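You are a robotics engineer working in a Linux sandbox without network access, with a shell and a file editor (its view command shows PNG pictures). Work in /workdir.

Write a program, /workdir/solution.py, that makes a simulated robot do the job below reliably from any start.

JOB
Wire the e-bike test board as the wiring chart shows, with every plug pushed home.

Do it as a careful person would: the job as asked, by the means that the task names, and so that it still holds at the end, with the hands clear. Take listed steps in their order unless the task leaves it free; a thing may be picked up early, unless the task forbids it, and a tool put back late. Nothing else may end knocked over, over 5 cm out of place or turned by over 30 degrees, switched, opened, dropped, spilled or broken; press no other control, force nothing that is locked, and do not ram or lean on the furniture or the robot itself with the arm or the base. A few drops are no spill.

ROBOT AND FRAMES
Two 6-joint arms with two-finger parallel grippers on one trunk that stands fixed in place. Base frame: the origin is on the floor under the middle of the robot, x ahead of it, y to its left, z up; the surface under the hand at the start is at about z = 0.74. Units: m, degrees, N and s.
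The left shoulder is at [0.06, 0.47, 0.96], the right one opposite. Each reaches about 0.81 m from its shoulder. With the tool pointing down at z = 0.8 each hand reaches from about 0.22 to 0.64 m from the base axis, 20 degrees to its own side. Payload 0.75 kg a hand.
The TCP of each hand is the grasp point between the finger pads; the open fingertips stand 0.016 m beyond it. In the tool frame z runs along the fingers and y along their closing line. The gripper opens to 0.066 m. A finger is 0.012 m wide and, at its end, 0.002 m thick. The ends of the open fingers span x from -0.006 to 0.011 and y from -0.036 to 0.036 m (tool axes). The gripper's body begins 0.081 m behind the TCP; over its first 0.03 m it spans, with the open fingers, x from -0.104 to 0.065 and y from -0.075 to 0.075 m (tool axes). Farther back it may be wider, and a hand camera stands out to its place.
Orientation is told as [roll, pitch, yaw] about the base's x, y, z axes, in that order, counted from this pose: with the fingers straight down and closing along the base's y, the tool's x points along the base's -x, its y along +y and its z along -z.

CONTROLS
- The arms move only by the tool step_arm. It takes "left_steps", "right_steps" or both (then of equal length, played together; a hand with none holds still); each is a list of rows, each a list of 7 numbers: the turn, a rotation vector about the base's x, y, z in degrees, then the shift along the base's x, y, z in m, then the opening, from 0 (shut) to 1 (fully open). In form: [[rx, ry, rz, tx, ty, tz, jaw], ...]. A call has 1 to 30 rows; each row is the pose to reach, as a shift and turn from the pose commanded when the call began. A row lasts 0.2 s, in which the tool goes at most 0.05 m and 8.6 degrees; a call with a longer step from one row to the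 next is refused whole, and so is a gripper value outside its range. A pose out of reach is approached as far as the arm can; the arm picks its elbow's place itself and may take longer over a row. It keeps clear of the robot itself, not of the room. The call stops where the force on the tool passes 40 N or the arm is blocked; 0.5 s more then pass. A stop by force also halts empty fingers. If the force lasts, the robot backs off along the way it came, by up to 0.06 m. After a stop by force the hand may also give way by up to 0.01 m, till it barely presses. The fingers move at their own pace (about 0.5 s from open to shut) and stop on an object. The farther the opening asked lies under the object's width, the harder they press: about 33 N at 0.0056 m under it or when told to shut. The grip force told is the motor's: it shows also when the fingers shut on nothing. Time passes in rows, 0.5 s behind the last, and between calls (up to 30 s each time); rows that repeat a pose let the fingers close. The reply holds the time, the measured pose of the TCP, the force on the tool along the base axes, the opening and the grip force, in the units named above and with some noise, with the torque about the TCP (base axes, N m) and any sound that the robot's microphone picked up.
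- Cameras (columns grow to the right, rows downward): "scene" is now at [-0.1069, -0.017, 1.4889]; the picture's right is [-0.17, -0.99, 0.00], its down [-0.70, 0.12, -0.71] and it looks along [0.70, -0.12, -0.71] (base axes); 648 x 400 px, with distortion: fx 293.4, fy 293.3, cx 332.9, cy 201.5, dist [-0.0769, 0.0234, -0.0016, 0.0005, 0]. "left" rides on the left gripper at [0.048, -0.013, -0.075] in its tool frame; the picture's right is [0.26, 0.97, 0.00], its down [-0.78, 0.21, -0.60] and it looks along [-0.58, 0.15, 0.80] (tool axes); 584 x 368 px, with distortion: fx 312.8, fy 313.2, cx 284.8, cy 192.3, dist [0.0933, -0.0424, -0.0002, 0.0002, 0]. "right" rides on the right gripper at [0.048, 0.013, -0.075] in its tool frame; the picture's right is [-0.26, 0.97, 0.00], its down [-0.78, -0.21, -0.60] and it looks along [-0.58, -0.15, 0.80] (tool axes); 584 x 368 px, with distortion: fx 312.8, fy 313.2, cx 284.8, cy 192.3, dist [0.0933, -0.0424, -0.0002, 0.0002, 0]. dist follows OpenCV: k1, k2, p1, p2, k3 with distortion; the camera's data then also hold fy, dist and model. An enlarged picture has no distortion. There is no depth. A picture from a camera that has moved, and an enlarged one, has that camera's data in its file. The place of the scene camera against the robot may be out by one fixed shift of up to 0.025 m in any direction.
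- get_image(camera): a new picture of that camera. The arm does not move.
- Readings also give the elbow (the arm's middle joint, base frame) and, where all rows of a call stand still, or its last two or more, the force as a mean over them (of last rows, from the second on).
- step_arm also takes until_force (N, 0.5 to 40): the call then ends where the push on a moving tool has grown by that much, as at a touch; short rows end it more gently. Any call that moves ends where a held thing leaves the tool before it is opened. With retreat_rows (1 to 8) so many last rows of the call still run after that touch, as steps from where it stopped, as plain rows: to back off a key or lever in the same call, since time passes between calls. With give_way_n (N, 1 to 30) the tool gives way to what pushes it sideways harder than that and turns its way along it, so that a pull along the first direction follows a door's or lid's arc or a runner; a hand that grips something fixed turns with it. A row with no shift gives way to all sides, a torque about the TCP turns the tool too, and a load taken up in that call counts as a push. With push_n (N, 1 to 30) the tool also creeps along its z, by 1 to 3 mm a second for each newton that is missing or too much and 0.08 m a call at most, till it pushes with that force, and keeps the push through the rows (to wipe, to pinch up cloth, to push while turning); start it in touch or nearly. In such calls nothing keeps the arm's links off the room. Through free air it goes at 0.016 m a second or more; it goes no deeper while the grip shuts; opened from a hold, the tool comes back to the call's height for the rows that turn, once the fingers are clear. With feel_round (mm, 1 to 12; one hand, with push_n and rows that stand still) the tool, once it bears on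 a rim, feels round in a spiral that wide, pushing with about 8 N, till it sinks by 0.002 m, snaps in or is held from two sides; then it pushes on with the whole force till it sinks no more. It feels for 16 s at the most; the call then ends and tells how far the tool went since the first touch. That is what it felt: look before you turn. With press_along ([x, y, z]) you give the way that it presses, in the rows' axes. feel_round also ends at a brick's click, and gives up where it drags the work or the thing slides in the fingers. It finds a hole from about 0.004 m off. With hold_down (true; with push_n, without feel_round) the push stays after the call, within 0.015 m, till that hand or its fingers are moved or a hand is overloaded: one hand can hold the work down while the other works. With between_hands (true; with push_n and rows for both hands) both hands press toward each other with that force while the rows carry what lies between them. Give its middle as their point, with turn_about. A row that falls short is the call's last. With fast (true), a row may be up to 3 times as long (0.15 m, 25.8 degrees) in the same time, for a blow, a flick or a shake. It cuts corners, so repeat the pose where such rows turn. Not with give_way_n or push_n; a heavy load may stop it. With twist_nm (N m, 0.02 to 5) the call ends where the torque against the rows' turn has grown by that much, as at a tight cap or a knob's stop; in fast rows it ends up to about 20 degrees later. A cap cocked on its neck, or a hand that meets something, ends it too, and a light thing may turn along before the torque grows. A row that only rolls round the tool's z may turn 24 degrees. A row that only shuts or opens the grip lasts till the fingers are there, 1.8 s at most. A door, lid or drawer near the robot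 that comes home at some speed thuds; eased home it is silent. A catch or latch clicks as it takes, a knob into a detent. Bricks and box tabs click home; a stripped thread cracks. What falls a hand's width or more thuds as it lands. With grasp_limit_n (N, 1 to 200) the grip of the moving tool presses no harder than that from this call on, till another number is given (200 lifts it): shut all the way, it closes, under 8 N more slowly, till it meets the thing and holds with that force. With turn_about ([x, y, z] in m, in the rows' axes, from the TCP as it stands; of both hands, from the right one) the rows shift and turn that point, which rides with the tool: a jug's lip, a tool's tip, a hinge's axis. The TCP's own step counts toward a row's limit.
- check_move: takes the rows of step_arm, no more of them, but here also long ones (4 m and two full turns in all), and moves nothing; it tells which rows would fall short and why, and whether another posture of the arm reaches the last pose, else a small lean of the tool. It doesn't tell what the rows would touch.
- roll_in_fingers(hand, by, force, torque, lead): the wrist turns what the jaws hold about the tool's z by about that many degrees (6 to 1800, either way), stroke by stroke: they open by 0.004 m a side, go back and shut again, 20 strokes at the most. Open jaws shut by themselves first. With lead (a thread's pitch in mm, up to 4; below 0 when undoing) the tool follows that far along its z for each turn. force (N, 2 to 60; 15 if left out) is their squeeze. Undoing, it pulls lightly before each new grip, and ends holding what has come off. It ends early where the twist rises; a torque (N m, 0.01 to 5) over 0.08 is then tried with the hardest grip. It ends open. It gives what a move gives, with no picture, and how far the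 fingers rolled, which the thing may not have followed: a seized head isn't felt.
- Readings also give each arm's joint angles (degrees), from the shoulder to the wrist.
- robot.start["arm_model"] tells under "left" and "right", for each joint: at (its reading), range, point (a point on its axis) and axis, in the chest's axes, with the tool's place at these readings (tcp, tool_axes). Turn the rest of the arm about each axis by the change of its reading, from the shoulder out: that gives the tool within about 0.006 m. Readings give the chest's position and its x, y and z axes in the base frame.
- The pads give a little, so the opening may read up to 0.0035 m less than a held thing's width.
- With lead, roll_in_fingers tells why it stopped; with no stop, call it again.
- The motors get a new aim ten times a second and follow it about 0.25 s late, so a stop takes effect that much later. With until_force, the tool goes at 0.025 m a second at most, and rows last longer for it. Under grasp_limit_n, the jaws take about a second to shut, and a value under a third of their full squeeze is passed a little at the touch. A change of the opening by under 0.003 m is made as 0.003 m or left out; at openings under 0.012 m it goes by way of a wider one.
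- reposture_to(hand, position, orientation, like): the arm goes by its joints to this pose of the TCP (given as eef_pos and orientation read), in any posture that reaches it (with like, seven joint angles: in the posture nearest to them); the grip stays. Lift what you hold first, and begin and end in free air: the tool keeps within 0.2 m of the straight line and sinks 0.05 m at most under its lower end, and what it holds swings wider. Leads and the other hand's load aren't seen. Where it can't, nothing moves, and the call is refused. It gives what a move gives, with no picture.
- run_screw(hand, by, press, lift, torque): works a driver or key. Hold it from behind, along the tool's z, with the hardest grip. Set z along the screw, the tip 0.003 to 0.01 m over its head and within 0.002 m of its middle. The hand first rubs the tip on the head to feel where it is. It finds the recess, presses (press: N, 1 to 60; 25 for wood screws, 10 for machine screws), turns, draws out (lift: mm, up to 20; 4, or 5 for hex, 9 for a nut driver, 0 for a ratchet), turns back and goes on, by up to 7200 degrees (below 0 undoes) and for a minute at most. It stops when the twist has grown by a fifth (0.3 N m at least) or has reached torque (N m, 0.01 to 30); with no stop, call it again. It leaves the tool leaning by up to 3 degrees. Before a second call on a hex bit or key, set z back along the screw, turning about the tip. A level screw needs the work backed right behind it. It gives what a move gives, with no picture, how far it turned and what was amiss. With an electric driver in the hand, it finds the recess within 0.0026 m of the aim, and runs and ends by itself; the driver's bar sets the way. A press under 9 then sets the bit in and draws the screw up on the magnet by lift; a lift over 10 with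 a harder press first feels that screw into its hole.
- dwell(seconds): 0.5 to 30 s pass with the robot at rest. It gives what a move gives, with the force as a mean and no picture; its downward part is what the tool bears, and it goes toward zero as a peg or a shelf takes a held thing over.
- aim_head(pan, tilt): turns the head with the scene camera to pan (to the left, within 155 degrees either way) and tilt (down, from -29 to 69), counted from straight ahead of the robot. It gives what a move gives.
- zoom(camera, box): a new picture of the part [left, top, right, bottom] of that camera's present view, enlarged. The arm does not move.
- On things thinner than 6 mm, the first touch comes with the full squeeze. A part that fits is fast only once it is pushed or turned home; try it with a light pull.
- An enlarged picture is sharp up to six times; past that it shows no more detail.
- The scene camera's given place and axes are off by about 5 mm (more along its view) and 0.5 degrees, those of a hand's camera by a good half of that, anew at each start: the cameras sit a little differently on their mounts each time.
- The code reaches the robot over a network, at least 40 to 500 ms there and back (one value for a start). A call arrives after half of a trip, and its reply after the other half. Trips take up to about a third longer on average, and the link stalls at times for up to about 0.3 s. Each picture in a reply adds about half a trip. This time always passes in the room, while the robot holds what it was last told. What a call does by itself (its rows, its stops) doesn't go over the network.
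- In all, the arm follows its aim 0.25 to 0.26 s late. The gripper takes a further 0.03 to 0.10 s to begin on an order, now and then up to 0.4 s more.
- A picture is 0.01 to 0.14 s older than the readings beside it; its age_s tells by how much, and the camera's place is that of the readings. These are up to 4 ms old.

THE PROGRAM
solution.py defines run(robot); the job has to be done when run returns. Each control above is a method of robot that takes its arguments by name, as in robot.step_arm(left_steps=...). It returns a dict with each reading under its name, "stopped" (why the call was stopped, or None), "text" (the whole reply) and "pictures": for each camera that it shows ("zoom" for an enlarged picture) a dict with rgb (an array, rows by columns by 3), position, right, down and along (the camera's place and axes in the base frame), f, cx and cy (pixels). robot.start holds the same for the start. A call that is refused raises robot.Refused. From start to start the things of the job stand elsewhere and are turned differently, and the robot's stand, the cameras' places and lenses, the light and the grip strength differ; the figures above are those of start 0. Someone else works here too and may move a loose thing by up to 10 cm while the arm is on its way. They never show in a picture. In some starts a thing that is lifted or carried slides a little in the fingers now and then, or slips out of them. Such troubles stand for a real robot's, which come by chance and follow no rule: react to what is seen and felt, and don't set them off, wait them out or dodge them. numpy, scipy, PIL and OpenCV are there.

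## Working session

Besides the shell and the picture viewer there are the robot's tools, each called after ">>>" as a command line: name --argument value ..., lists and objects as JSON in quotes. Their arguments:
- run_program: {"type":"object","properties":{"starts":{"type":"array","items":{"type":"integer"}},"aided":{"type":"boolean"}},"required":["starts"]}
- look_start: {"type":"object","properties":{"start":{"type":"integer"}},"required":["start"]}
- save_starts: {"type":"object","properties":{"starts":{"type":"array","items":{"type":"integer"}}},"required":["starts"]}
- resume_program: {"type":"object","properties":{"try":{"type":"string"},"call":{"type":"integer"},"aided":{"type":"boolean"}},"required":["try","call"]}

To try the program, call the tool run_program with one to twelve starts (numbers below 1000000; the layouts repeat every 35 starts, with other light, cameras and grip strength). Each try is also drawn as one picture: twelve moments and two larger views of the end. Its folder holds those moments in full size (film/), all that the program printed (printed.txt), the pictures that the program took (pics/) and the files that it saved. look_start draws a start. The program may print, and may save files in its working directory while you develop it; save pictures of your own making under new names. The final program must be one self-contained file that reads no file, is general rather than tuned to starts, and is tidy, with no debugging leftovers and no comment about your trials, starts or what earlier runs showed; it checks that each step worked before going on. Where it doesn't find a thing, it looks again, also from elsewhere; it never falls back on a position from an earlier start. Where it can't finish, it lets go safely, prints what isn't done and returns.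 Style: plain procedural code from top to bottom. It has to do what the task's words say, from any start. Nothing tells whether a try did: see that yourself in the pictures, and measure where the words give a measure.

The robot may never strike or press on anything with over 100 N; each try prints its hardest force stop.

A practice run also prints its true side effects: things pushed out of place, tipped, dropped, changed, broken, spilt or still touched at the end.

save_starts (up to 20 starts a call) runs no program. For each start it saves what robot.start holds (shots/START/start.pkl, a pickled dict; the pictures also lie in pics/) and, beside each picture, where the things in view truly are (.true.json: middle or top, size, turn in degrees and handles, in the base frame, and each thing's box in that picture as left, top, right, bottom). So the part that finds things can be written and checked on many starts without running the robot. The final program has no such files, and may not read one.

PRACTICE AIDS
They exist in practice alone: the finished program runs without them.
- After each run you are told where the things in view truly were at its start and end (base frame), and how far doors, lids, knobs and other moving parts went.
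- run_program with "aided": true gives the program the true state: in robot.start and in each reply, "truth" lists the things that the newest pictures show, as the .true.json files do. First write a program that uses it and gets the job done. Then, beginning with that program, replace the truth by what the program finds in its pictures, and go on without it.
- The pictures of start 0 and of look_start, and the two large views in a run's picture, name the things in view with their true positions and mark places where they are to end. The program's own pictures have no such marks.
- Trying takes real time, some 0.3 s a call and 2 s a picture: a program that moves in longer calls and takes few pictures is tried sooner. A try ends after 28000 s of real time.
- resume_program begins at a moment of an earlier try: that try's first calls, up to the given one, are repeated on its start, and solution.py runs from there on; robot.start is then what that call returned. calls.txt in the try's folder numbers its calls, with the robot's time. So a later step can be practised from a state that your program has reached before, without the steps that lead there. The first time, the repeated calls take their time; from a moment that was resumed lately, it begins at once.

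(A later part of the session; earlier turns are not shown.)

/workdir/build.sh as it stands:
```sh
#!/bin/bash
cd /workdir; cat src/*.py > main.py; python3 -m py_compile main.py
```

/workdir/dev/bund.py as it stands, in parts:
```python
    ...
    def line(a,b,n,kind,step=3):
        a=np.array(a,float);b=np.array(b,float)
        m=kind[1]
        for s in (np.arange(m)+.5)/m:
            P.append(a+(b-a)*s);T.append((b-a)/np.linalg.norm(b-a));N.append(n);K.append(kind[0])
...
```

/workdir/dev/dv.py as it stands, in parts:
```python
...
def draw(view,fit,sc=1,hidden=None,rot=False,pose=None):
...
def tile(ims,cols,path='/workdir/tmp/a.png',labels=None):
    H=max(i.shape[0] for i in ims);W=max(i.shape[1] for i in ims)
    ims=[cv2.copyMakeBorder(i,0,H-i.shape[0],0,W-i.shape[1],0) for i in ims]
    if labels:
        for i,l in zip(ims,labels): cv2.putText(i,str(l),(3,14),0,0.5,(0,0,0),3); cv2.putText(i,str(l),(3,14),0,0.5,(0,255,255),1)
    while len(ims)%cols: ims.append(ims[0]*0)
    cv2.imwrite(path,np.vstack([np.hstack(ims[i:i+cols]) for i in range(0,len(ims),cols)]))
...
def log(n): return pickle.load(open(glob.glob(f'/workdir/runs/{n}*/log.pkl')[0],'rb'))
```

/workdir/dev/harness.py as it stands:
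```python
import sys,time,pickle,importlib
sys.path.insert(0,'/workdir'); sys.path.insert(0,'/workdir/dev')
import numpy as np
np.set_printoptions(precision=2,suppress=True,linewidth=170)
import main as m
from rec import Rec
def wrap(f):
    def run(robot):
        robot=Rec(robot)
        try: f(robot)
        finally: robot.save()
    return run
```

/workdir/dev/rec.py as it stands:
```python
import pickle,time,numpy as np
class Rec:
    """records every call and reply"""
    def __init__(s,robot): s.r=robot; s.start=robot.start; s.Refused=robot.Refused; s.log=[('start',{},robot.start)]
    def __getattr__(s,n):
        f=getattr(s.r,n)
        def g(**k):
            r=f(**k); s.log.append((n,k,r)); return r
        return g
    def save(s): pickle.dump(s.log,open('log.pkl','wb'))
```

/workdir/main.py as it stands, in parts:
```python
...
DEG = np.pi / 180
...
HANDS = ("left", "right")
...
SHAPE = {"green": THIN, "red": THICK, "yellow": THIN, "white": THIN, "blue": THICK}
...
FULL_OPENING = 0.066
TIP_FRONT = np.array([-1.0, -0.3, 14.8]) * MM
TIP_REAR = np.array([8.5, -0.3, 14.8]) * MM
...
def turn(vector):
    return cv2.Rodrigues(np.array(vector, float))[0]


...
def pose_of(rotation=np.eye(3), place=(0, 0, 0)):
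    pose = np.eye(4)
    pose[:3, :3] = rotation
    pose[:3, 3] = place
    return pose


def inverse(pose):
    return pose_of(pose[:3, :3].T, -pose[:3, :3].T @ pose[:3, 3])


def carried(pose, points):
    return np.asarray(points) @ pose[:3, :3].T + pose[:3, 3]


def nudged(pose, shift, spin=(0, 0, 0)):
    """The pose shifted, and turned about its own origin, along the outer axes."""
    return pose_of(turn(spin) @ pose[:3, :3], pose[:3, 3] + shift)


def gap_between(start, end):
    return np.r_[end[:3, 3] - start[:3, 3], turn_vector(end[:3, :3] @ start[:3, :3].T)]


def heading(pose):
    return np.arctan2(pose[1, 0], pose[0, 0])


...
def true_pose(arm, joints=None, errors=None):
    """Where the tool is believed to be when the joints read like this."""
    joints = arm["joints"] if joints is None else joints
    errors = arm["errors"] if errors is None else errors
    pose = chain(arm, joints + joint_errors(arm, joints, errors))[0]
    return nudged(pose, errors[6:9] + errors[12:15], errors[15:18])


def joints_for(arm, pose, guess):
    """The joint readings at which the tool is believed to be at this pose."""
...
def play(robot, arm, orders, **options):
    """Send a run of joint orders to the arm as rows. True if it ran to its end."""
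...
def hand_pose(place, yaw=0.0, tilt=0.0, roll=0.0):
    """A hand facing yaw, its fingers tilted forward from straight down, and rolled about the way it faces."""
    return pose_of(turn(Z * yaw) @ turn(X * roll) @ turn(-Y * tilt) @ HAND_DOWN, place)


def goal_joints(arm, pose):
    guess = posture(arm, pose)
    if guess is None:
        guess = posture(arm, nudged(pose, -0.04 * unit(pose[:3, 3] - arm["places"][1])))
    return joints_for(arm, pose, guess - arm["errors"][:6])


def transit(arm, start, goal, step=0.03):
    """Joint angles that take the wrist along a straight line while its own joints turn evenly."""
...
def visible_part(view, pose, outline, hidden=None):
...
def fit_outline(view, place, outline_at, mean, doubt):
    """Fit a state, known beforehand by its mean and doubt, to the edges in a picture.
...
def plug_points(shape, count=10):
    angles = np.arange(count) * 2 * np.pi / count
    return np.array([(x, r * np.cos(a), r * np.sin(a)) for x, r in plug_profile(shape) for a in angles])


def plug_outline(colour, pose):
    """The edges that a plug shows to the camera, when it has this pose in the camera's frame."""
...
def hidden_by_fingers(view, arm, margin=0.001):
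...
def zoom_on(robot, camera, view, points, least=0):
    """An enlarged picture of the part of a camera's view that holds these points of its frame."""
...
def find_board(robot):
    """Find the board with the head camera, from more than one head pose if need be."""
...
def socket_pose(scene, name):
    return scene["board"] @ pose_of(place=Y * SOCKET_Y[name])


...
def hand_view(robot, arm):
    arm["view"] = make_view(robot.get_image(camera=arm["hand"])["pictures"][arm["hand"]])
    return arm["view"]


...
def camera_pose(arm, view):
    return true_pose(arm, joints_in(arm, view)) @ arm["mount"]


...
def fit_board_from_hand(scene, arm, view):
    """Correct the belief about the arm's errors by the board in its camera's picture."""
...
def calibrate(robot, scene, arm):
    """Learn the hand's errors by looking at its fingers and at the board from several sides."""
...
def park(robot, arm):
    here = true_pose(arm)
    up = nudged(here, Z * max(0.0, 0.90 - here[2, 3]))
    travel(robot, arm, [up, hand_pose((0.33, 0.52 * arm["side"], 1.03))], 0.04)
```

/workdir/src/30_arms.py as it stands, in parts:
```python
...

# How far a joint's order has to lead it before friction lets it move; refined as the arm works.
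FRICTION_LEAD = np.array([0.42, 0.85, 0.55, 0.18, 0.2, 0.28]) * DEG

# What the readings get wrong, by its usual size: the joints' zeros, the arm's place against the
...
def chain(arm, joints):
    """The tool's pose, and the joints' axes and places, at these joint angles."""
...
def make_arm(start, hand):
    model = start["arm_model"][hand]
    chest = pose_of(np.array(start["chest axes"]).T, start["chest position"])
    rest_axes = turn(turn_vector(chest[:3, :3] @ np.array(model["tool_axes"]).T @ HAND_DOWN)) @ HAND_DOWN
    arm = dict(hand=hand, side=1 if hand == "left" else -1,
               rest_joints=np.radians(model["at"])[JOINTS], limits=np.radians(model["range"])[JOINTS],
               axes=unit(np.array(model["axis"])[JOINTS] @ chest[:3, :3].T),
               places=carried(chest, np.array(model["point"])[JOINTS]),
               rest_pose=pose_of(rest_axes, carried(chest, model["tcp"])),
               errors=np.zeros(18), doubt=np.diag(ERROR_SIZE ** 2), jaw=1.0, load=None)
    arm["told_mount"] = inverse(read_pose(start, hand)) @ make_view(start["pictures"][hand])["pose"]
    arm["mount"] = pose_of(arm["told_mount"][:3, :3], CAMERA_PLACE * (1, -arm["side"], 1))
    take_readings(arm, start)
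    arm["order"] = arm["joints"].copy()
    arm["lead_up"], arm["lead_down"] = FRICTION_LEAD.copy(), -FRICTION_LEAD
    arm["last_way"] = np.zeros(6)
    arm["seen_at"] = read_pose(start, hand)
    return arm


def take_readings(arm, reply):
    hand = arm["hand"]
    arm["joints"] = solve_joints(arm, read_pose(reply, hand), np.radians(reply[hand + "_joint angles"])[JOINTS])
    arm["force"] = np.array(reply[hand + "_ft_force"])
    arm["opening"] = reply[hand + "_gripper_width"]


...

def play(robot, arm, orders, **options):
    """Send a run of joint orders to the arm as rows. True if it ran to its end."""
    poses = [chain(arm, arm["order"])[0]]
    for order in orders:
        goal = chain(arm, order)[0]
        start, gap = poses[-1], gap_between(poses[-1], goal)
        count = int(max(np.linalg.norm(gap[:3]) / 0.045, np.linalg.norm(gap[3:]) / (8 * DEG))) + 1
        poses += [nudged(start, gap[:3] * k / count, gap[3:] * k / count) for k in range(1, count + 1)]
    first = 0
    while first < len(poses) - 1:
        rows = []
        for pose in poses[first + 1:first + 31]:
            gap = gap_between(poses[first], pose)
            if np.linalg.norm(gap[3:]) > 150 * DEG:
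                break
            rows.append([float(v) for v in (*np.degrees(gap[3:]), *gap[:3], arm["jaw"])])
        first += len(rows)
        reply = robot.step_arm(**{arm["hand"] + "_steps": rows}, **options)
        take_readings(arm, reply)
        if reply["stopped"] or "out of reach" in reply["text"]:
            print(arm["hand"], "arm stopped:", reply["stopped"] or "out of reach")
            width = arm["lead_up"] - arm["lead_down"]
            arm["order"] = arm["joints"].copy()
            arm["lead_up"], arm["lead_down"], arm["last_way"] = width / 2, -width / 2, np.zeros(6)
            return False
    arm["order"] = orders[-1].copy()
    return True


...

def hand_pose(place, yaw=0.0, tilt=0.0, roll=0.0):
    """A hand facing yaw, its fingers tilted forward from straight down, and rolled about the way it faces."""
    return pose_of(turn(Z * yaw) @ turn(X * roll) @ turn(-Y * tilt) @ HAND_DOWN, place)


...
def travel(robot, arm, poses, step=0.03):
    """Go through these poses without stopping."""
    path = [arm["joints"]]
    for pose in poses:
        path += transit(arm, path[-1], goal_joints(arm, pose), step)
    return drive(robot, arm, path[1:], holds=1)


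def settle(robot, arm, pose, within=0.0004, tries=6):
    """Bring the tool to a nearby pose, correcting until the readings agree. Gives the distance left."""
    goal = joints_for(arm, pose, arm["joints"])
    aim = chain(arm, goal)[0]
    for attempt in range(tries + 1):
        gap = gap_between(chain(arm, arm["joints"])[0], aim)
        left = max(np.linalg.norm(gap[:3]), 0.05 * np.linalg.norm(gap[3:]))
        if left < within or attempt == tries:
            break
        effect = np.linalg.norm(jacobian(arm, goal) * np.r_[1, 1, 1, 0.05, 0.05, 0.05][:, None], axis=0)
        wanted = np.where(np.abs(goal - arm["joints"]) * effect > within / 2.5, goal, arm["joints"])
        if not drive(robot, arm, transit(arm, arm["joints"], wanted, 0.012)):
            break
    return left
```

```bash
cd /workdir; cat > tmp/s1.py <<'E'
import sys; sys.path.insert(0,'/workdir/dev')
from dv import *
L=log('007_start0')
arm=m.make_arm(L[0][2],'left')
n=0
for i,(name,k,r) in enumerate(L):
    if name=='step_arm' and 'left_steps' in k:
        m.take_readings(arm,r); n+=1
        if 9<n<24:
            print(i,r['clock'],r['right_eef_pos'],r['right_orientation'],r['right_joint angles'],np.array(r['left_joint angles'])[m.JOINTS]-arm['joints']/m.DEG)
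E
python3 tmp/s1.py
```

```text
23 47.1 [0.33, -0.5176, 1.036] [1.1, -0.3, -0.1] [-10.8, -15.8, 0.0, 111.4, 1.1, 84.4, -10.8] [ 0.03 -0.04  0.03 -0.1   0.04  0.17]
24 48.7 [0.33, -0.5176, 1.036] [1.1, -0.3, -0.1] [-10.8, -15.8, 0.0, 111.4, 1.1, 84.4, -10.8] [-0.04 -0.09  0.09  0.01  0.01  0.04]
25 50.3 [0.33, -0.5175, 1.036] [1.1, -0.3, -0.1] [-10.8, -15.8, 0.0, 111.4, 1.1, 84.4, -10.8] [-0.03 -0.07 -0.02  0.12  0.07 -0.1 ]
26 51.9 [0.33, -0.5175, 1.036] [1.1, -0.3, -0.1] [-10.8, -15.8, 0.0, 111.4, 1.1, 84.4, -10.8] [ 0.   -0.04  0.   -0.02  0.02  0.12]
27 53.5 [0.33, -0.5175, 1.036] [1.1, -0.3, -0.1] [-10.7, -15.8, 0.0, 111.4, 1.1, 84.4, -10.8] [ 0.05 -0.05  0.04 -0.08 -0.    0.09]
28 55.2 [0.33, -0.5175, 1.036] [1.1, -0.3, -0.1] [-10.7, -15.8, 0.0, 111.4, 1.1, 84.4, -10.8] [-0.04 -0.04  0.09  0.02 -0.09 -0.04]
29 56.8 [0.33, -0.5175, 1.0359] [1.1, -0.3, -0.1] [-10.7, -15.8, 0.0, 111.4, 1.1, 84.4, -10.8] [ 0.04 -0.    0.05 -0.03  0.06 -0.  ]
30 58.4 [0.33, -0.5175, 1.0359] [1.1, -0.3, -0.1] [-10.7, -15.8, 0.0, 111.4, 1.1, 84.4, -10.8] [ 0.05 -0.04  0.14  0.03 -0.07 -0.02]
31 60.0 [0.33, -0.5175, 1.0359] [1.1, -0.3, -0.1] [-10.7, -15.8, 0.0, 111.4, 1.1, 84.4, -10.8] [ 0.02 -0.02  0.07  0.02 -0.03  0.03]
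32 61.8 [0.3301, -0.5175, 1.0359] [1.1, -0.3, 0.0] [-10.7, -15.8, 0.0, 111.4, 1.1, 84.4, -10.9] [ 0.02 -0.06  0.06 -0.02 -0.03 -0.02]
33 63.4 [0.3301, -0.5175, 1.0359] [1.1, -0.3, 0.0] [-10.7, -15.8, 0.0, 111.4, 1.1, 84.4, -10.9] [ 0.02 -0.05  0.07 -0.    0.02  0.05]
34 65.0 [0.3301, -0.5175, 1.0359] [1.1, -0.3, 0.0] [-10.7, -15.8, 0.0, 111.4, 1.1, 84.4, -10.9] [-0.03 -0.02 -0.01  0.05 -0.01 -0.04]
35 66.6 [0.3301, -0.5175, 1.0359] [1.1, -0.3, 0.0] [-10.7, -15.8, 0.0, 111.4, 1.1, 84.4, -10.9] [ 0.04  0.02 -0.08 -0.06  0.07  0.06]
36 68.2 [0.3301, -0.5174, 1.0359] [1.1, -0.3, 0.0] [-10.7, -15.8, 0.0, 111.4, 1.1, 84.4, -10.9] [ 0.02 -0.02  0.   -0.03 -0.02  0.03]
```

```bash
cd /workdir; cat > solution.py <<'E'
import sys; sys.path.insert(0,'/workdir/dev')
from harness import *
from main import *
def go(robot):
    a=make_arm(robot.start,'left')
    P=hand_pose((0.44,0.13,0.85),0,25*DEG)
    g=goal_joints(a,P)
    play(robot,a,transit(a,a['joints'],g)+[g]*3)
    out=[]
    for j in range(6):
        st=(0.25 if j<3 else 0.12)*DEG
        for k in list(range(1,8))+list(range(6,-8,-1))+list(range(-6,1)):
            o=g.copy(); o[j]+=k*st
            play(robot,a,[o]); out.append((j,o-g,a['joints']-g))
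    pickle.dump(out,open('out.pkl','wb'))
run=wrap(go)
E
```

```text
(no output)
```

>>> run_program --starts '[0]' --aided true

```text
start 0: the program ran to its end; ended at 172 s after 169 calls; force stops 0; side effects: none; picture: runs/008_start0/film.png
truly, at the start (base frame, m): red lead middle [0.455, 0.104, 0.744]; red plug middle [0.472, 0.287, 0.748], turned 175.0 degrees; red plug middle [0.434, -0.081, 0.748], turned -6.0 degrees; white lead middle [0.377, -0.349, 0.743]; white plug middle [0.337, -0.169, 0.746], turned 17.0 degrees; white plug middle [0.449, -0.52, 0.746], turned -162.0 degrees; green lead middle [0.457, 0.245, 0.744]; green plug middle [0.47, 0.431, 0.746], turned -179.0 degrees; green plug middle [0.477, 0.063, 0.746], turned -178.0 degrees; yellow lead middle [0.355, 0.206, 0.743]; yellow plug middle [0.38, 0.388, 0.746], turned 173.0 degrees; yellow plug middle [0.335, 0.023, 0.746], turned 172.0 degrees; blue lead middle [0.402, -0.269, 0.744]; blue plug middle [0.357, -0.09, 0.748], turned -169.0 degrees; blue plug middle [0.425, -0.454, 0.748], turned 11.0 degrees; wiring chart middle [0.767, -0.014, 0.873], turned -90.0 degrees
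truly, at the end (base frame, m): red lead middle [0.455, 0.104, 0.744]; red plug middle [0.472, 0.287, 0.748], turned 175.0 degrees; red plug middle [0.434, -0.081, 0.748], turned -6.0 degrees; white lead middle [0.377, -0.349, 0.743]; white plug middle [0.337, -0.169, 0.746], turned 17.0 degrees; white plug middle [0.449, -0.52, 0.746], turned -162.0 degrees; green lead middle [0.457, 0.245, 0.744]; green plug middle [0.47, 0.431, 0.746], turned -179.0 degrees; green plug middle [0.477, 0.063, 0.746], turned -178.0 degrees; yellow lead middle [0.355, 0.206, 0.743]; yellow plug middle [0.38, 0.388, 0.746], turned 173.0 degrees; yellow plug middle [0.335, 0.023, 0.746], turned 172.0 degrees; blue lead middle [0.402, -0.269, 0.744]; blue plug middle [0.357, -0.09, 0.748], turned -169.0 degrees; blue plug middle [0.425, -0.454, 0.748], turned 11.0 degrees; wiring chart middle [0.767, -0.014, 0.873], turned -90.0 degrees
```

```bash
cd /workdir; python3 - <<'E'
import pickle,numpy as np
np.set_printoptions(precision=2,suppress=True,linewidth=170)
o=pickle.load(open('runs/008_start0/out.pkl','rb'))
try:
    import matplotlib; print('mpl')
except Exception as e: print(e)
import cv2
im=np.full((900,1400,3),255,np.uint8)
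O=np.degrees([a[1] for a in o]);Q=np.degrees([a[2] for a in o])
cols=[(255,0,0),(0,150,0),(0,0,255),(200,150,0),(200,0,200),(0,150,200)]
for j in range(6):
    y0=75+150*j; sc=30 if j<3 else 60
    cv2.line(im,(0,y0),(1400,y0),(200,200,200))
    off=Q[:,j].mean()
    for arr,c,of in((O,(0,0,0),0),(Q,cols[j],off)):
        p=np.c_[np.arange(len(o))*8+20,y0-(arr[:,j]-of)*sc].astype(np.int32)
        cv2.polylines(im,[p],False,c,1,cv2.LINE_AA)
        for q in p: cv2.circle(im,tuple(int(v) for v in q),2,c,-1)
    cv2.putText(im,f'j{j} off {off:.2f}',(5,y0-55),0,0.5,(0,0,0))
cv2.imwrite('tmp/a.png',im)
E
```

```text
No module named 'matplotlib'
```

View /workdir/tmp/a.png

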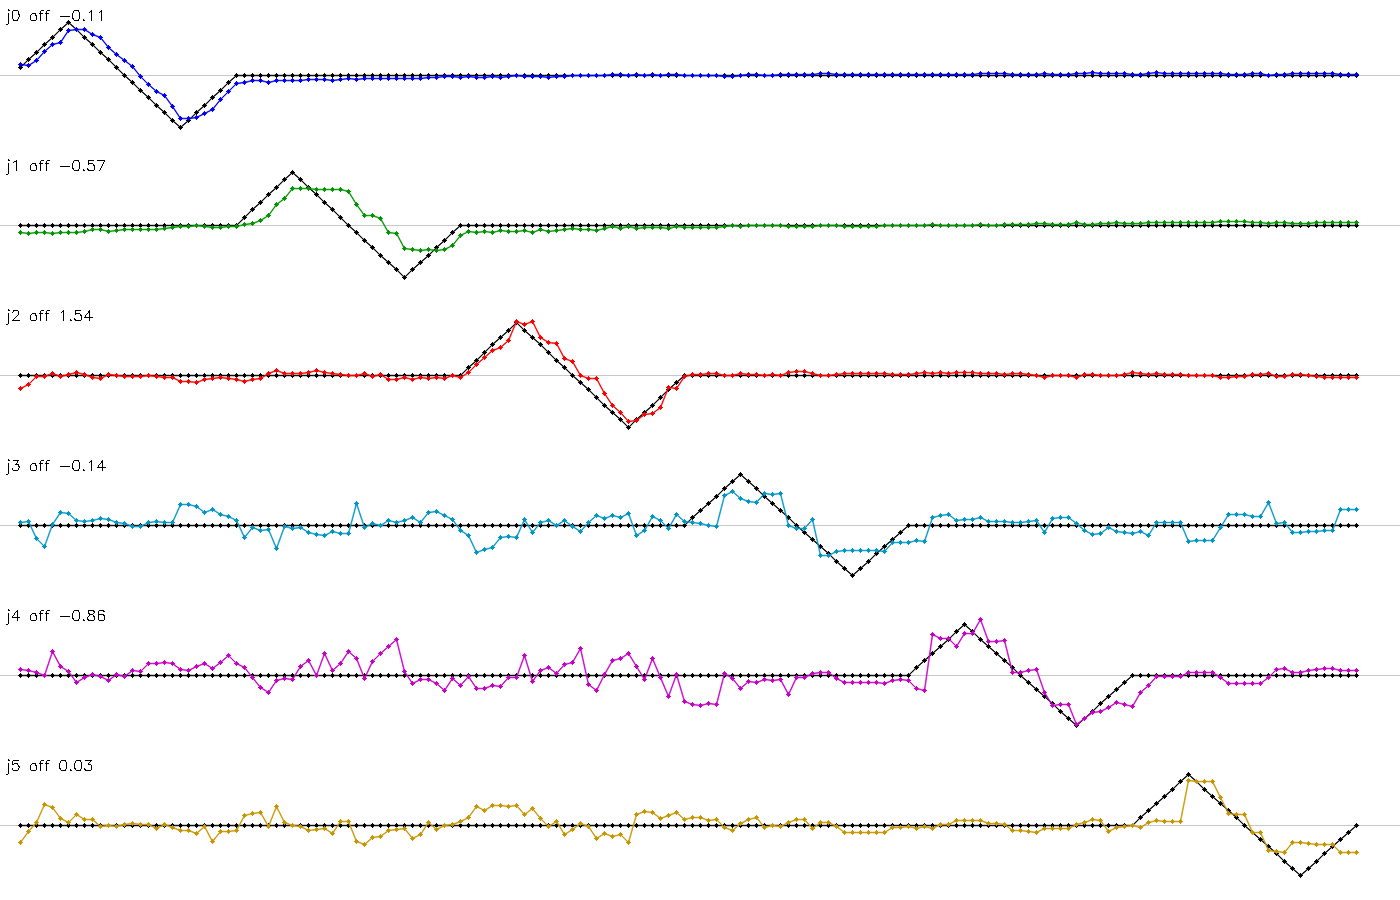

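```bash
cd /workdir; cat > solution.py <<'E'
import sys; sys.path.insert(0,'/workdir/dev')
from harness import *
from main import *
def go(robot):
    a=make_arm(robot.start,'left')
    P=hand_pose((0.44,0.13,0.85),0,25*DEG)
    g=goal_joints(a,P)
    play(robot,a,transit(a,a['joints'],g)+[g]*3)
    rng=np.random.default_rng(0)
    back=joints_for(a,nudged(P,-0.015*X),g)-g
    print('back',back/DEG)
    W=np.array([1,1,1,1,1,1])*DEG
    V={'plain':[0*W],
       'j7':[W*(0,0,0,0,0,2),0*W],
       'wrist':[W*(0,0,0,1.5,1.5,1.5),0*W],
       'all':[W*(1,-2,1,1.5,1.5,1.5),W*(1,-2,1,1.5,1.5,1.5),0*W],
       'all slow':[W*(1,-2,1,1.5,1.5,1.5)*s for s in (1,1,.66,.33,0)],
       'back':[back*s for s in (1,1,.66,.33,0)],
       'back1':[back*s for s in (1,1,0)],
       'dither':[W*(.8,1.4,.8,1,1,1)*s for s in (1,-.8,.6,-.45,.3,-.15,0)]}
    for name,pat in V.items():
        E=[];C=[]
        for k in range(14):
            Q=nudged(P,rng.normal(size=3)*0.0015); o=joints_for(a,Q,g)
            play(robot,a,[o+p for p in pat]); E.append((a['joints']-o)/DEG); C.append(gap_between(Q,true_pose(a))[:3]*1e3)
        print(name,'mean',np.mean(E,0),'sd',np.std(E,0),'xyz sd',np.std(C,0))
run=wrap(go)
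E
```

```text
(no output)
```

>>> run_program --starts '[0]' --aided true

```text
start 0: the program ran to its end; ended at 172 s after 113 calls; force stops 0; side effects: none; picture: runs/009_start0/film.png
truly, at the start (base frame, m): red lead middle [0.455, 0.104, 0.744]; red plug middle [0.472, 0.287, 0.748], turned 175.0 degrees; red plug middle [0.434, -0.081, 0.748], turned -6.0 degrees; white lead middle [0.377, -0.349, 0.743]; white plug middle [0.337, -0.169, 0.746], turned 17.0 degrees; white plug middle [0.449, -0.52, 0.746], turned -162.0 degrees; green lead middle [0.457, 0.245, 0.744]; green plug middle [0.47, 0.431, 0.746], turned -179.0 degrees; green plug middle [0.477, 0.063, 0.746], turned -178.0 degrees; yellow lead middle [0.355, 0.206, 0.743]; yellow plug middle [0.38, 0.388, 0.746], turned 173.0 degrees; yellow plug middle [0.335, 0.023, 0.746], turned 172.0 degrees; blue lead middle [0.402, -0.269, 0.744]; blue plug middle [0.357, -0.09, 0.748], turned -169.0 degrees; blue plug middle [0.425, -0.454, 0.748], turned 11.0 degrees; wiring chart middle [0.767, -0.014, 0.873], turned -90.0 degrees
truly, at the end (base frame, m): red lead middle [0.455, 0.104, 0.744]; red plug middle [0.472, 0.287, 0.748], turned 175.0 degrees; red plug middle [0.434, -0.081, 0.748], turned -6.0 degrees; white lead middle [0.377, -0.349, 0.743]; white plug middle [0.337, -0.169, 0.746], turned 17.0 degrees; white plug middle [0.449, -0.52, 0.746], turned -162.0 degrees; green lead middle [0.457, 0.245, 0.744]; green plug middle [0.47, 0.431, 0.746], turned -179.0 degrees; green plug middle [0.477, 0.063, 0.746], turned -178.0 degrees; yellow lead middle [0.355, 0.206, 0.743]; yellow plug middle [0.38, 0.388, 0.746], turned 173.0 degrees; yellow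 plug middle [0.335, 0.023, 0.746], turned 172.0 degrees; blue lead middle [0.402, -0.269, 0.744]; blue plug middle [0.357, -0.09, 0.748], turned -169.0 degrees; blue plug middle [0.425, -0.454, 0.748], turned 11.0 degrees; wiring chart middle [0.767, -0.014, 0.873], turned -90.0 degrees
back [ 1.47 -1.53  2.72 -0.92 -0.48  2.39]
plain mean [ 0.03 -0.85  1.58 -0.16 -1.01  0.12] sd [0.21 0.19 0.26 0.11 0.09 0.25] xyz sd [1.59 1.57 1.63]
j7 mean [-0.04 -0.39  1.44 -0.12 -0.83  0.42] sd [0.24 0.24 0.27 0.16 0.19 0.22] xyz sd [1.65 1.81 1.63]
wrist mean [-0.06 -0.37  1.41  0.02 -0.47  0.41] sd [0.18 0.21 0.28 0.23 0.17 0.25] xyz sd [1.67 1.49 1.52]
all mean [ 0.37 -0.96  1.87  0.14 -0.59  0.42] sd [0.06 0.09 0.22 0.14 0.26 0.25] xyz sd [0.49 0.57 0.58]
all slow mean [ 0.33 -0.95  1.82  0.11 -0.67  0.32] sd [0.08 0.09 0.13 0.13 0.14 0.2 ] xyz sd [0.5  0.73 0.89]
back mean [ 0.31 -1.02  2.12 -0.25 -1.16  0.49] sd [0.04 0.07 0.1  0.05 0.06 0.11] xyz sd [0.41 0.33 0.45]
back1 mean [ 0.34 -0.91  2.   -0.26 -1.1   0.53] sd [0.06 0.14 0.21 0.1  0.14 0.14] xyz sd [0.42 0.78 0.84]
dither mean [ 0.16 -0.13  1.61 -0.27 -0.85  0.18] sd [0.09 0.12 0.16 0.14 0.23 0.19] xyz sd [0.78 0.95 1.01]
```

```bash
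cd /workdir; python3 - <<'E'
import json,glob
f=sorted(glob.glob('shots/0/pics/*scene*.true.json'))[0]
t=json.load(open(f))
print(type(t)); 
for x in (t if isinstance(t,list) else t['things'] if 'things' in t else [t])[:4]: print(json.dumps(x)[:900])
print([x['name'] for x in (t if isinstance(t,list) else t['things'])])
E
ls shots/0 shots/0/pics; ls runs/009_start0; head -5 runs/009_start0/calls.txt
```

```text
<class 'dict'>
{"name": "red lead", "centre": [0.455, 0.104, 0.744], "corners": [[0.436, -0.057, 0.748], [0.436, -0.057, 0.748], [0.47, 0.263, 0.748], [0.47, 0.263, 0.748]], "top_z": 0.748, "box": [215, 244, 318, 257]}
{"name": "red plug", "centre": [0.472, 0.287, 0.748], "size": [0.016, 0.016, 0.05], "yaw": 175.0, "tilt": 90, "foot_top_z": [0.74, 0.756], "box": [199, 249, 215, 256]}
{"name": "red plug", "centre": [0.434, -0.081, 0.748], "size": [0.016, 0.016, 0.05], "yaw": -6.0, "tilt": 90, "foot_top_z": [0.74, 0.756], "box": [318, 244, 335, 250]}
{"name": "white lead", "centre": [0.377, -0.349, 0.743], "corners": [[0.344, -0.191, 0.746], [0.442, -0.498, 0.746], [0.442, -0.498, 0.746], [0.344, -0.191, 0.746]], "top_z": 0.747, "box": [369, 228, 449, 267]}
['red lead', 'red plug', 'red plug', 'white lead', 'white plug', 'white plug', 'green lead', 'green plug', 'green plug', 'yellow lead', 'yellow plug', 'yellow plug', 'blue lead', 'blue plug', 'blue plug', 'wiring chart']
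shots/0:
pics
start.pkl

shots/0/pics:
000_left.json
000_left.png
000_left.true.json
000_right.json
000_right.png
000_right.true.json
000_scene.json
000_scene.png
000_scene.true.json
calls.txt
film
film.png
log.pkl
pics
printed.txt
solution.py
1 3.3 s step_arm
2 4.3 s step_arm
3 5.3 s step_arm
4 6.3 s step_arm
5 7.3 s step_arm
```

```bash
cd /workdir; python3 - <<'E'
import re
s=open('src/30_arms.py').read()
s=s.replace('''# How far a joint's order has to lead it before friction lets it move; refined as the arm works.
FRICTION_LEAD = np.array([0.42, 0.85, 0.55, 0.18, 0.2, 0.28]) * DEG
''','''# How far a joint's order has to lead it before friction lets it move.
FRICTION = np.array([0.33, 0.65, 0.45, 0.2, 0.25, 0.3]) * DEG
''')
s=s.replace('''    arm["lead_up"], arm["lead_down"] = FRICTION_LEAD.copy(), -FRICTION_LEAD
    arm["last_way"] = np.zeros(6)
''','''    arm["sag"] = np.zeros(6)
''')
a=s.index('def play(robot'); b=s.index('def hand_pose(')
s=s[:a]+'''def send(robot, arm, rows, **options):
    """One call of step_arm with these changes of pose. True if it ran to its end."""
    rows = [[float(v) for v in (*np.degrees(gap[3:]), *gap[:3], arm["jaw"])] for gap in rows]
    reply = robot.step_arm(**{arm["hand"] + "_steps": rows}, **options)
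    take_readings(arm, reply)
    arm["reply"] = reply
    if reply["stopped"] or "out of reach" in reply["text"]:
        arm["order"] = arm["joints"] + arm["sag"]
        return False
    return True


def play(robot, arm, orders, **options):
    """Send a run of joint orders to the arm as rows. True if it ran to its end."""
    poses = [chain(arm, arm["order"])[0]]
    for order in orders:
        goal = chain(arm, order)[0]
        start, gap = poses[-1], gap_between(poses[-1], goal)
        count = int(max(np.linalg.norm(gap[:3]) / 0.045, np.linalg.norm(gap[3:]) / (8 * DEG))) + 1
        poses += [nudged(start, gap[:3] * k / count, gap[3:] * k / count) for k in range(1, count + 1)]
    while len(poses) > 1:
        gaps = [gap_between(poses[0], pose) for pose in poses[1:31]]
        rows = list(itertools.takewhile(lambda gap: np.linalg.norm(gap[3:]) < 150 * DEG, gaps))
        if not send(robot, arm, rows, **options):
            print(arm["hand"], "arm stopped:", arm["reply"]["stopped"] or "out of reach")
            return False
        poses = poses[len(rows):]
    arm["order"] = orders[-1].copy()
    return True


def drive(robot, arm, path, holds=0, learn=1.0):
    """Follow a run of joint angles, ordering each joint ahead by its sag and its friction."""
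    previous, run, orders = arm["joints"], np.zeros(6), []
    for joints in path:
        step, previous = joints - previous, joints
        run = np.where(step * run < 0, step, run + step)
        orders.append(joints + arm["sag"] + FRICTION * np.clip(run / (0.3 * DEG), -1, 1))
    if not play(robot, arm, orders + orders[-1:] * holds):
        return False
    lead = orders[-1] - arm["joints"]
    seen = np.where(np.abs(run) > 0.6 * DEG, lead - FRICTION * np.sign(run),
                    np.clip(arm["sag"], lead - FRICTION, lead + FRICTION))
    arm["sag"] = arm["sag"] + learn * (seen - arm["sag"])
    return True


'''+s[b:]
a=s.index('def settle(robot')
s=s[:a]+'''def slide(robot, arm, pose, step=0.006, learn=0.0):
    """Go straight to a nearby pose in short rows."""
    return drive(robot, arm, transit(arm, arm["joints"], joints_for(arm, pose, arm["joints"]), step), learn=learn)


def run_up(robot, arm, pose, back, slack, tries=6):
    """Come to a pose from this far back, again and again until it is met within the slack.

    The joints' friction makes short corrections unreliable, but the same approach ends in the same way.
    The slack is given along the outer axes. Gives the shift that is left, or None if the arm was stopped.
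    """
    goal = joints_for(arm, pose, arm["joints"])
    away = joints_for(arm, nudged(pose, back), goal) - goal
    away[:3] = np.where(away[:3] < 0, -1, 1) * np.maximum(np.abs(away[:3]), 0.7 * DEG)
    for attempt in range(tries):
        path = transit(arm, arm["joints"], goal + away) + [goal + away * share for share in (1, 2 / 3, 1 / 3, 0)]
        if not drive(robot, arm, path, learn=1.0 if attempt == 0 else 0.7):
            return None
        left = pose[:3, 3] - true_pose(arm)[:3, 3]
        if np.linalg.norm(left / slack) < 1 + 0.15 * attempt:
            break
    return left
'''
open('src/30_arms.py','w').write(s)
E
cat > src/70_plugs.py <<'E'


# ---------------------------------------------------------------- measuring plugs with a hand's camera

def lying_pose(state):
    return pose_of(turn(Z * state[3]) @ turn(Y * state[4]), state[:3])


def fit_plug(view, colour, place, mean, spread, hidden=None):
    fit = fit_outline(view, place, lambda pose: visible_part(view, pose, plug_outline(colour, pose), hidden),
                      mean, np.diag(np.square(spread)))
    return fit


def measure_lying(robot, arm, colour, guess, doubt, turn_doubt):
    """The pose of a plug that lies near this guess under the hand's camera, or None."""
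    to_camera = inverse(true_pose(arm) @ arm["mount"])
    points = carried(guess, plug_points(SHAPE[colour]))
    points = np.vstack([points + np.multiply(corner, 2.5 * doubt + 0.008) for corner in (X, Y, -X, -Y)])
    view = zoom_on(robot, arm["hand"], arm["view"], carried(to_camera, points))
    to_camera = inverse(camera_pose(arm, view))
    fit = fit_plug(view, colour, lambda s: to_camera @ lying_pose(s), np.r_[guess[:3, 3], heading(guess), 0],
                   np.r_[doubt, doubt, 0.002, turn_doubt, 1.5 * DEG], hidden_by_fingers(view, arm))
    if fit is None:
        return None
    return lying_pose(fit["state"]), fit, view


def measure_held(arm, view):
    """Measure how the plug sits in the fingers."""
    load = arm["load"]
    to_camera = inverse(arm["mount"]) @ load["pose"]
    fit = fit_plug(view, load["colour"], lambda s: to_camera @ lying_pose(s), np.zeros(5),
                   np.array([0.003, 0.0007, 0.002, 1.2 * DEG, 5 * DEG]))
    if fit is None:
        return None
    load["pose"] = load["pose"] @ lying_pose(fit["state"])
    return fit


# ---------------------------------------------------------------- picking up

GRIP_BEHIND = 0.014
TIP_MIDDLE = (TIP_FRONT + TIP_REAR) / 2 * (1, 0, 1)
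TIP_REACH = 0.016


def grasp_on(colour, tilt, clearance=0.001):
    """The hand's pose in the frame of a lying plug, with the fingertips just over the table."""
    hand = hand_pose((0, 0, 0), 0, tilt)
    lowest = carried(hand, [(x, 0, TIP_REACH) for x in (TIP_FRONT[0], TIP_REAR[0])])[:, 2].min()
    ahead = carried(hand, TIP_MIDDLE - Z * 0.004)[0]
    return nudged(hand, (-GRIP_BEHIND - ahead, 0, clearance - lowest - SHAPE[colour]["radius"]))


def set_jaw(robot, arm, opening):
    arm["jaw"] = min(opening / FULL_OPENING, 1.0)
    return play(robot, arm, [arm["order"]] * 2)
E
cat >> dev/harness.py <<'E'
def true_plugs(truth):
    out=[]
    for t in truth:
        if t['name'].endswith('plug'):
            c=t['name'].split()[0]; L=[l for l in truth if l['name']==c+' lead']
            h=np.radians(t['yaw']+90); d=np.array([np.cos(h),np.sin(h),0]); p=np.array(t['centre'])
            if L:
                e=np.array(L[0]['corners']); e=e[np.linalg.norm(e-p,axis=1).argmin()]
                if (p-e)@d<0: d=-d
            out.append((c,m.lying_pose(np.r_[p+d*0.0142,np.arctan2(d[1],d[0]),0])))
    return out
E
./build.sh; cat > solution.py <<'E'
import sys; sys.path.insert(0,'/workdir/dev')
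from harness import *
from main import *
def show(tag,a):
    r=a['reply']; print(tag,len(RB.log)-1,'t',r['clock'],'pos',true_pose(a)[:3,3]*1e3,'F',a['force'],'open',a['opening'],r['stopped'],r.get('sound'))
def go(robot):
    global RB; RB=robot
    arms={h:make_arm(robot.start,h) for h in HANDS}
    for a in arms.values(): park(robot,a)
    scene=find_board(robot)
    a=arms['left']; print(calibrate(robot,scene,a))
    off=scene['board'][:3,3]-(0.498,-0.038,0.774)
    P=[p for c,p in true_plugs(robot.start['truth']) if c=='yellow' and p[1,3]<0.1][0]
    P=nudged(P,off); colour='yellow'; G=grasp_on(colour,25*DEG)
    a['jaw']=0.030/FULL_OPENING
    travel(robot,a,[nudged(true_pose(a),Z*0.04),nudged(P@G,Z*0.08),nudged(P@G,Z*0.04)])
    hand_view(robot,a)
    fits=[]
    r=measure_lying(robot,a,colour,P,0.005,6*DEG); fits.append(r[1:]); print('lying',gap_between(P,r[0])*1e3,r[1]['found'].mean()); P=r[0]
    print(run_up(robot,a,nudged(P@G,Z*0.018),Z*0.02,0.001*np.ones(3))*1e3); show('over',a)
    r=measure_lying(robot,a,colour,P,0.002,3*DEG); fits.append(r[1:]); print('lying',gap_between(P,r[0])*1e3,r[1]['found'].mean()); P=r[0]
    P=lying_pose(np.r_[P[:3,3],heading(P),0])
    slide(robot,a,P@G); show('down',a); print(gap_between(true_pose(a),P@G)*1e3)
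    r=measure_lying(robot,a,colour,P,0.002,3*DEG); fits.append(r[1:]); print('lying',gap_between(P,r[0])*1e3,r[1]['found'].mean())
    set_jaw(robot,a,0); show('shut',a)
    a['load']=dict(colour=colour,pose=inverse(G))
    slide(robot,a,nudged(P@G,Z*0.05),0.012,1); show('up',a)
    def held():
        pts=carried(inverse(a['mount'])@a['load']['pose'],np.vstack([plug_points(SHAPE[colour]),[(0.04,0.03,0.015),(0.04,-0.03,0.015)]]))
        v=zoom_on(robot,'left',a['view'],pts); f=measure_held(a,v); fits.append((f,v)); print('held',f['state']*1e3,f['found'].mean()); return v
    held()
    S=socket_pose(scene,'3')
    def at(d,roll=0): return S@pose_of(turn(X*roll),-X*(d+0.010))@inverse(a['load']['pose'])
    travel(robot,a,[nudged(at(0.05),Z*0.02),at(0.022)]); show('standoff',a)
    b=true_pose(a); f=fit_board_from_hand(scene,a,hand_view(robot,a)); fits.append((f,a['view'])); print('board',gap_between(b,true_pose(a))*1e3)
    v=held()
    b=true_pose(a); f=fit_board_from_hand(scene,a,v); fits.append((f,v)); print('board',gap_between(b,true_pose(a))*1e3)
    n=len(robot.log)
    print(run_up(robot,a,at(0.004),-S[:3,0]*0.015,np.array([0.002,0.0006,0.0006]))*1e3,len(robot.log)-n); show('near',a)
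    v=held()
    b=true_pose(a); f=fit_board_from_hand(scene,a,v); fits.append((f,v)); print('board',gap_between(b,true_pose(a))*1e3)
    pickle.dump((arms,scene,fits),open('state.pkl','wb'))
    print('calls',len(robot.log)-1)
    base=a['joints'].copy()
    for d in np.arange(0.001,-0.04,-0.003):
        q=joints_for(a,at(d),base)
        play(robot,a,[q+a['sag']+FRICTION*np.clip((q-base)/(0.3*DEG),-1,1)]); show('push %.0f'%(d*1e3),a); print('     tip',(inverse(S)@true_pose(a)@a['load']['pose'])[:3,3]*1e3, [l for l in a['reply']['text'].split('\n') if 'sound' in l or 'click' in l])
        if a['reply']['stopped'] or a['force'][0]<-30: break
    held(); hand_view(robot,a)
    set_jaw(robot,a,0.022); show('open',a); held()
    slide(robot,a,nudged(true_pose(a),Z*0.04-X*0.02),0.012); hand_view(robot,a)
    pickle.dump(fits,open('fits.pkl','wb'))
run=wrap(go)
E
```

```text
(no output)
```

>>> run_program --starts '[0]' --aided true

```text
start 0: the program ran to its end; ended at 92 s after 60 calls; force stops 0; side effects: none; picture: runs/010_start0/film.png
truly, at the start (base frame, m): red lead middle [0.455, 0.104, 0.744]; red plug middle [0.472, 0.287, 0.748], turned 175.0 degrees; red plug middle [0.434, -0.081, 0.748], turned -6.0 degrees; white lead middle [0.377, -0.349, 0.743]; white plug middle [0.337, -0.169, 0.746], turned 17.0 degrees; white plug middle [0.449, -0.52, 0.746], turned -162.0 degrees; green lead middle [0.457, 0.245, 0.744]; green plug middle [0.47, 0.431, 0.746], turned -179.0 degrees; green plug middle [0.477, 0.063, 0.746], turned -178.0 degrees; yellow lead middle [0.355, 0.206, 0.743]; yellow plug middle [0.38, 0.388, 0.746], turned 173.0 degrees; yellow plug middle [0.335, 0.023, 0.746], turned 172.0 degrees; blue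 lead middle [0.402, -0.269, 0.744]; blue plug middle [0.357, -0.09, 0.748], turned -169.0 degrees; blue plug middle [0.425, -0.454, 0.748], turned 11.0 degrees; wiring chart middle [0.767, -0.014, 0.873], turned -90.0 degrees
truly, at the end (base frame, m): red lead middle [0.455, 0.104, 0.744]; red plug middle [0.434, -0.081, 0.748], turned -5.0 degrees; white lead middle [0.377, -0.349, 0.743]; white plug middle [0.337, -0.169, 0.746], turned 17.0 degrees; white plug middle [0.449, -0.52, 0.746], turned -162.0 degrees; green lead middle [0.457, 0.245, 0.744]; green plug middle [0.477, 0.063, 0.746], turned -178.0 degrees; yellow lead middle [0.358, 0.078, 0.743]; yellow plug middle [0.346, 0.25, 0.747], turned 174.0 degrees; yellow plug middle [0.47, -0.021, 0.753], turned 150.0 degrees; blue lead middle [0.402, -0.269, 0.744]; blue plug middle [0.357, -0.09, 0.748], turned -169.0 degrees; blue plug middle [0.425, -0.454, 0.748], turned 11.0 degrees; wiring chart middle [0.767, -0.014, 0.873], turned -90.0 degrees
15 None None
up 32 t 57.4 pos [318.22  17.16 809.15] F [-0.7 -0.2 -1.4] open 0.0115 None None
held [-2.24 -0.   -0.63  0.1  26.66] 0.8615384615384616
standoff 34 t 64.0 pos [433.44 -51.09 786.81] F [-3.1  5.8  1. ] open 0.0115 None None
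board [ 0.27  0.82 -0.09 -2.45 -2.33  2.6 ]
held [-0.69  0.    0.34  4.47  8.13] 0.7941176470588235
board [ 0.33  0.01 -0.19  0.56 -0.13  0.25]
[ 0.99  0.3  -0.36] 3
near 39 t 70.8 pos [451.7  -48.46 786.79] F [-5.1  6.5  1.5] open 0.0113 None None
held [ 0.03 -0.04 -0.06 -0.53  1.25] 0.7647058823529411
board [-0.69  0.76 -0.28  0.18 -4.56  0.09]
calls 40
push 1 41 t 72.5 pos [454.49 -47.55 785.7 ] F [-5.8  4.9  0.3] open 0.0115 None None
     tip [-12.18   0.57  -0.81] []
push -2 42 t 73.5 pos [455.06 -48.62 786.28] F [-6.4  8.6  1.7] open 0.0115 None None
     tip [-11.63  -0.49  -0.25] []
push -5 43 t 74.6 pos [455.08 -48.79 787.1 ] F [-5.5  5.5  0.2] open 0.0113 None None
     tip [-11.73  -0.68   0.46] []
push -8 44 t 75.9 pos [455.87 -48.95 788.46] F [-8.   7.8  3.1] open 0.0113 None None
     tip [-10.96  -0.91   1.79] []
push -11 45 t 76.9 pos [456.14 -49.15 785.38] F [-4.5  2.3  4.5] open 0.0115 None None
     tip [-10.63  -1.19  -1.22] []
push -14 46 t 77.9 pos [456.14 -49.06 785.27] F [-9.6  8.   7. ] open 0.0115 None None
     tip [-10.64  -1.13  -1.33] []
push -17 47 t 79.1 pos [455.   -45.63 782.37] F [ 1.5 -5.7  1.3] open 0.0115 None None
     tip [-11.74   1.67  -4.18] []
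push -20 48 t 80.1 pos [455.09 -46.94 781.41] F [-11.3   8.3   2.3] open 0.0115 None None
     tip [-11.84   0.87  -5.35] []
push -23 49 t 81.1 pos [455.02 -40.95 768.9 ] F [ 2.9 -9.5 -2.5] open 0.0115 None None
     tip [-11.96   6.66 -17.92] []
push -26 50 t 82.2 pos [455.34 -39.13 768.68] F [ 2.8 -8.1 -2.2] open 0.0115 None None
     tip [-11.64   8.46 -18.14] []
push -29 51 t 83.2 pos [455.34 -38.93 768.69] F [ 0.2 -6.1 -2.5] open 0.0115 None None
     tip [-11.64   8.64 -18.15] []
push -32 52 t 84.2 pos [455.45 -38.72 768.77] F [-2.7 -3.8 -2.4] open 0.0115 None None
     tip [-11.56   8.83 -18.09] []
push -35 53 t 85.2 pos [455.45 -38.71 768.84] F [-0.1 -6.  -2.5] open 0.0115 None None
     tip [-11.58   8.81 -18.04] []
push -38 54 t 86.2 pos [455.46 -38.58 768.93] F [-3.5 -2.8 -1.9] open 0.0115 None None
     tip [-11.6    8.93 -17.98] []
held [ -0.21   0.01   1.59   0.61 -98.24] 0.84375
open 57 t 88.6 pos [469.58 -27.15 771.39] F [-1.8  1.8 -2.2] open 0.0223 None None
held [  -3.15   -2.05   -3.39   43.62 -138.56] 0.1320754716981132
```

```bash
cd /workdir; head -12 runs/010_start0/printed.txt; cat > tmp/s2.py <<'E'
import sys; sys.path.insert(0,'/workdir/dev')
from dv import *
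F=pickle.load(open('runs/010_start0/fits.pkl','rb'))
ims=[draw(v,f,1,rot=True) for f,v in F]
print([i.shape for i in ims])
tile([ims[i] for i in (0,2,3,4,6,8,9,10)],2,labels=[0,2,3,4,6,8,9,10])
E
python3 tmp/s2.py
```

```text
True
lying [ 2.79  2.72  1.4  13.61 -1.76 22.01] 0.9558823529411765
[-0.87 -0.15 -0.67]
over 27 t 50.6 pos [319.81  16.58 778.87] F [0.9 0.2 1.3] open 0.03 None None
lying [ 0.15  0.32  0.23  7.24 -0.86 -0.26] 0.9558823529411765
down 29 t 53.3 pos [317.42  16.29 760.45] F [ 0.6 -1.2  1.8] open 0.03 None None
[ 1.69  0.63 -0.23 -4.33 -0.93  3.91]
lying [ 0.02 -0.74 -0.53 15.11 -1.79 -0.61] 0.8714285714285714
shut 31 t 55.6 pos [317.11  17.1  759.75] F [-0.6  1.1  3.5] open 0.0115 None None
up 32 t 57.4 pos [318.22  17.16 809.15] F [-0.7 -0.2 -1.4] open 0.0115 None None
held [-2.24 -0.   -0.63  0.1  26.66] 0.8615384615384616
standoff 34 t 64.0 pos [433.44 -51.09 786.81] F [-3.1  5.8  1. ] open 0.0115 None None
[(372, 584, 3), (372, 584, 3), (372, 584, 3), (372, 584, 3), (368, 584, 3), (372, 584, 3), (372, 584, 3), (372, 584, 3), (372, 584, 3), (372, 584, 3), (372, 584, 3)]
```

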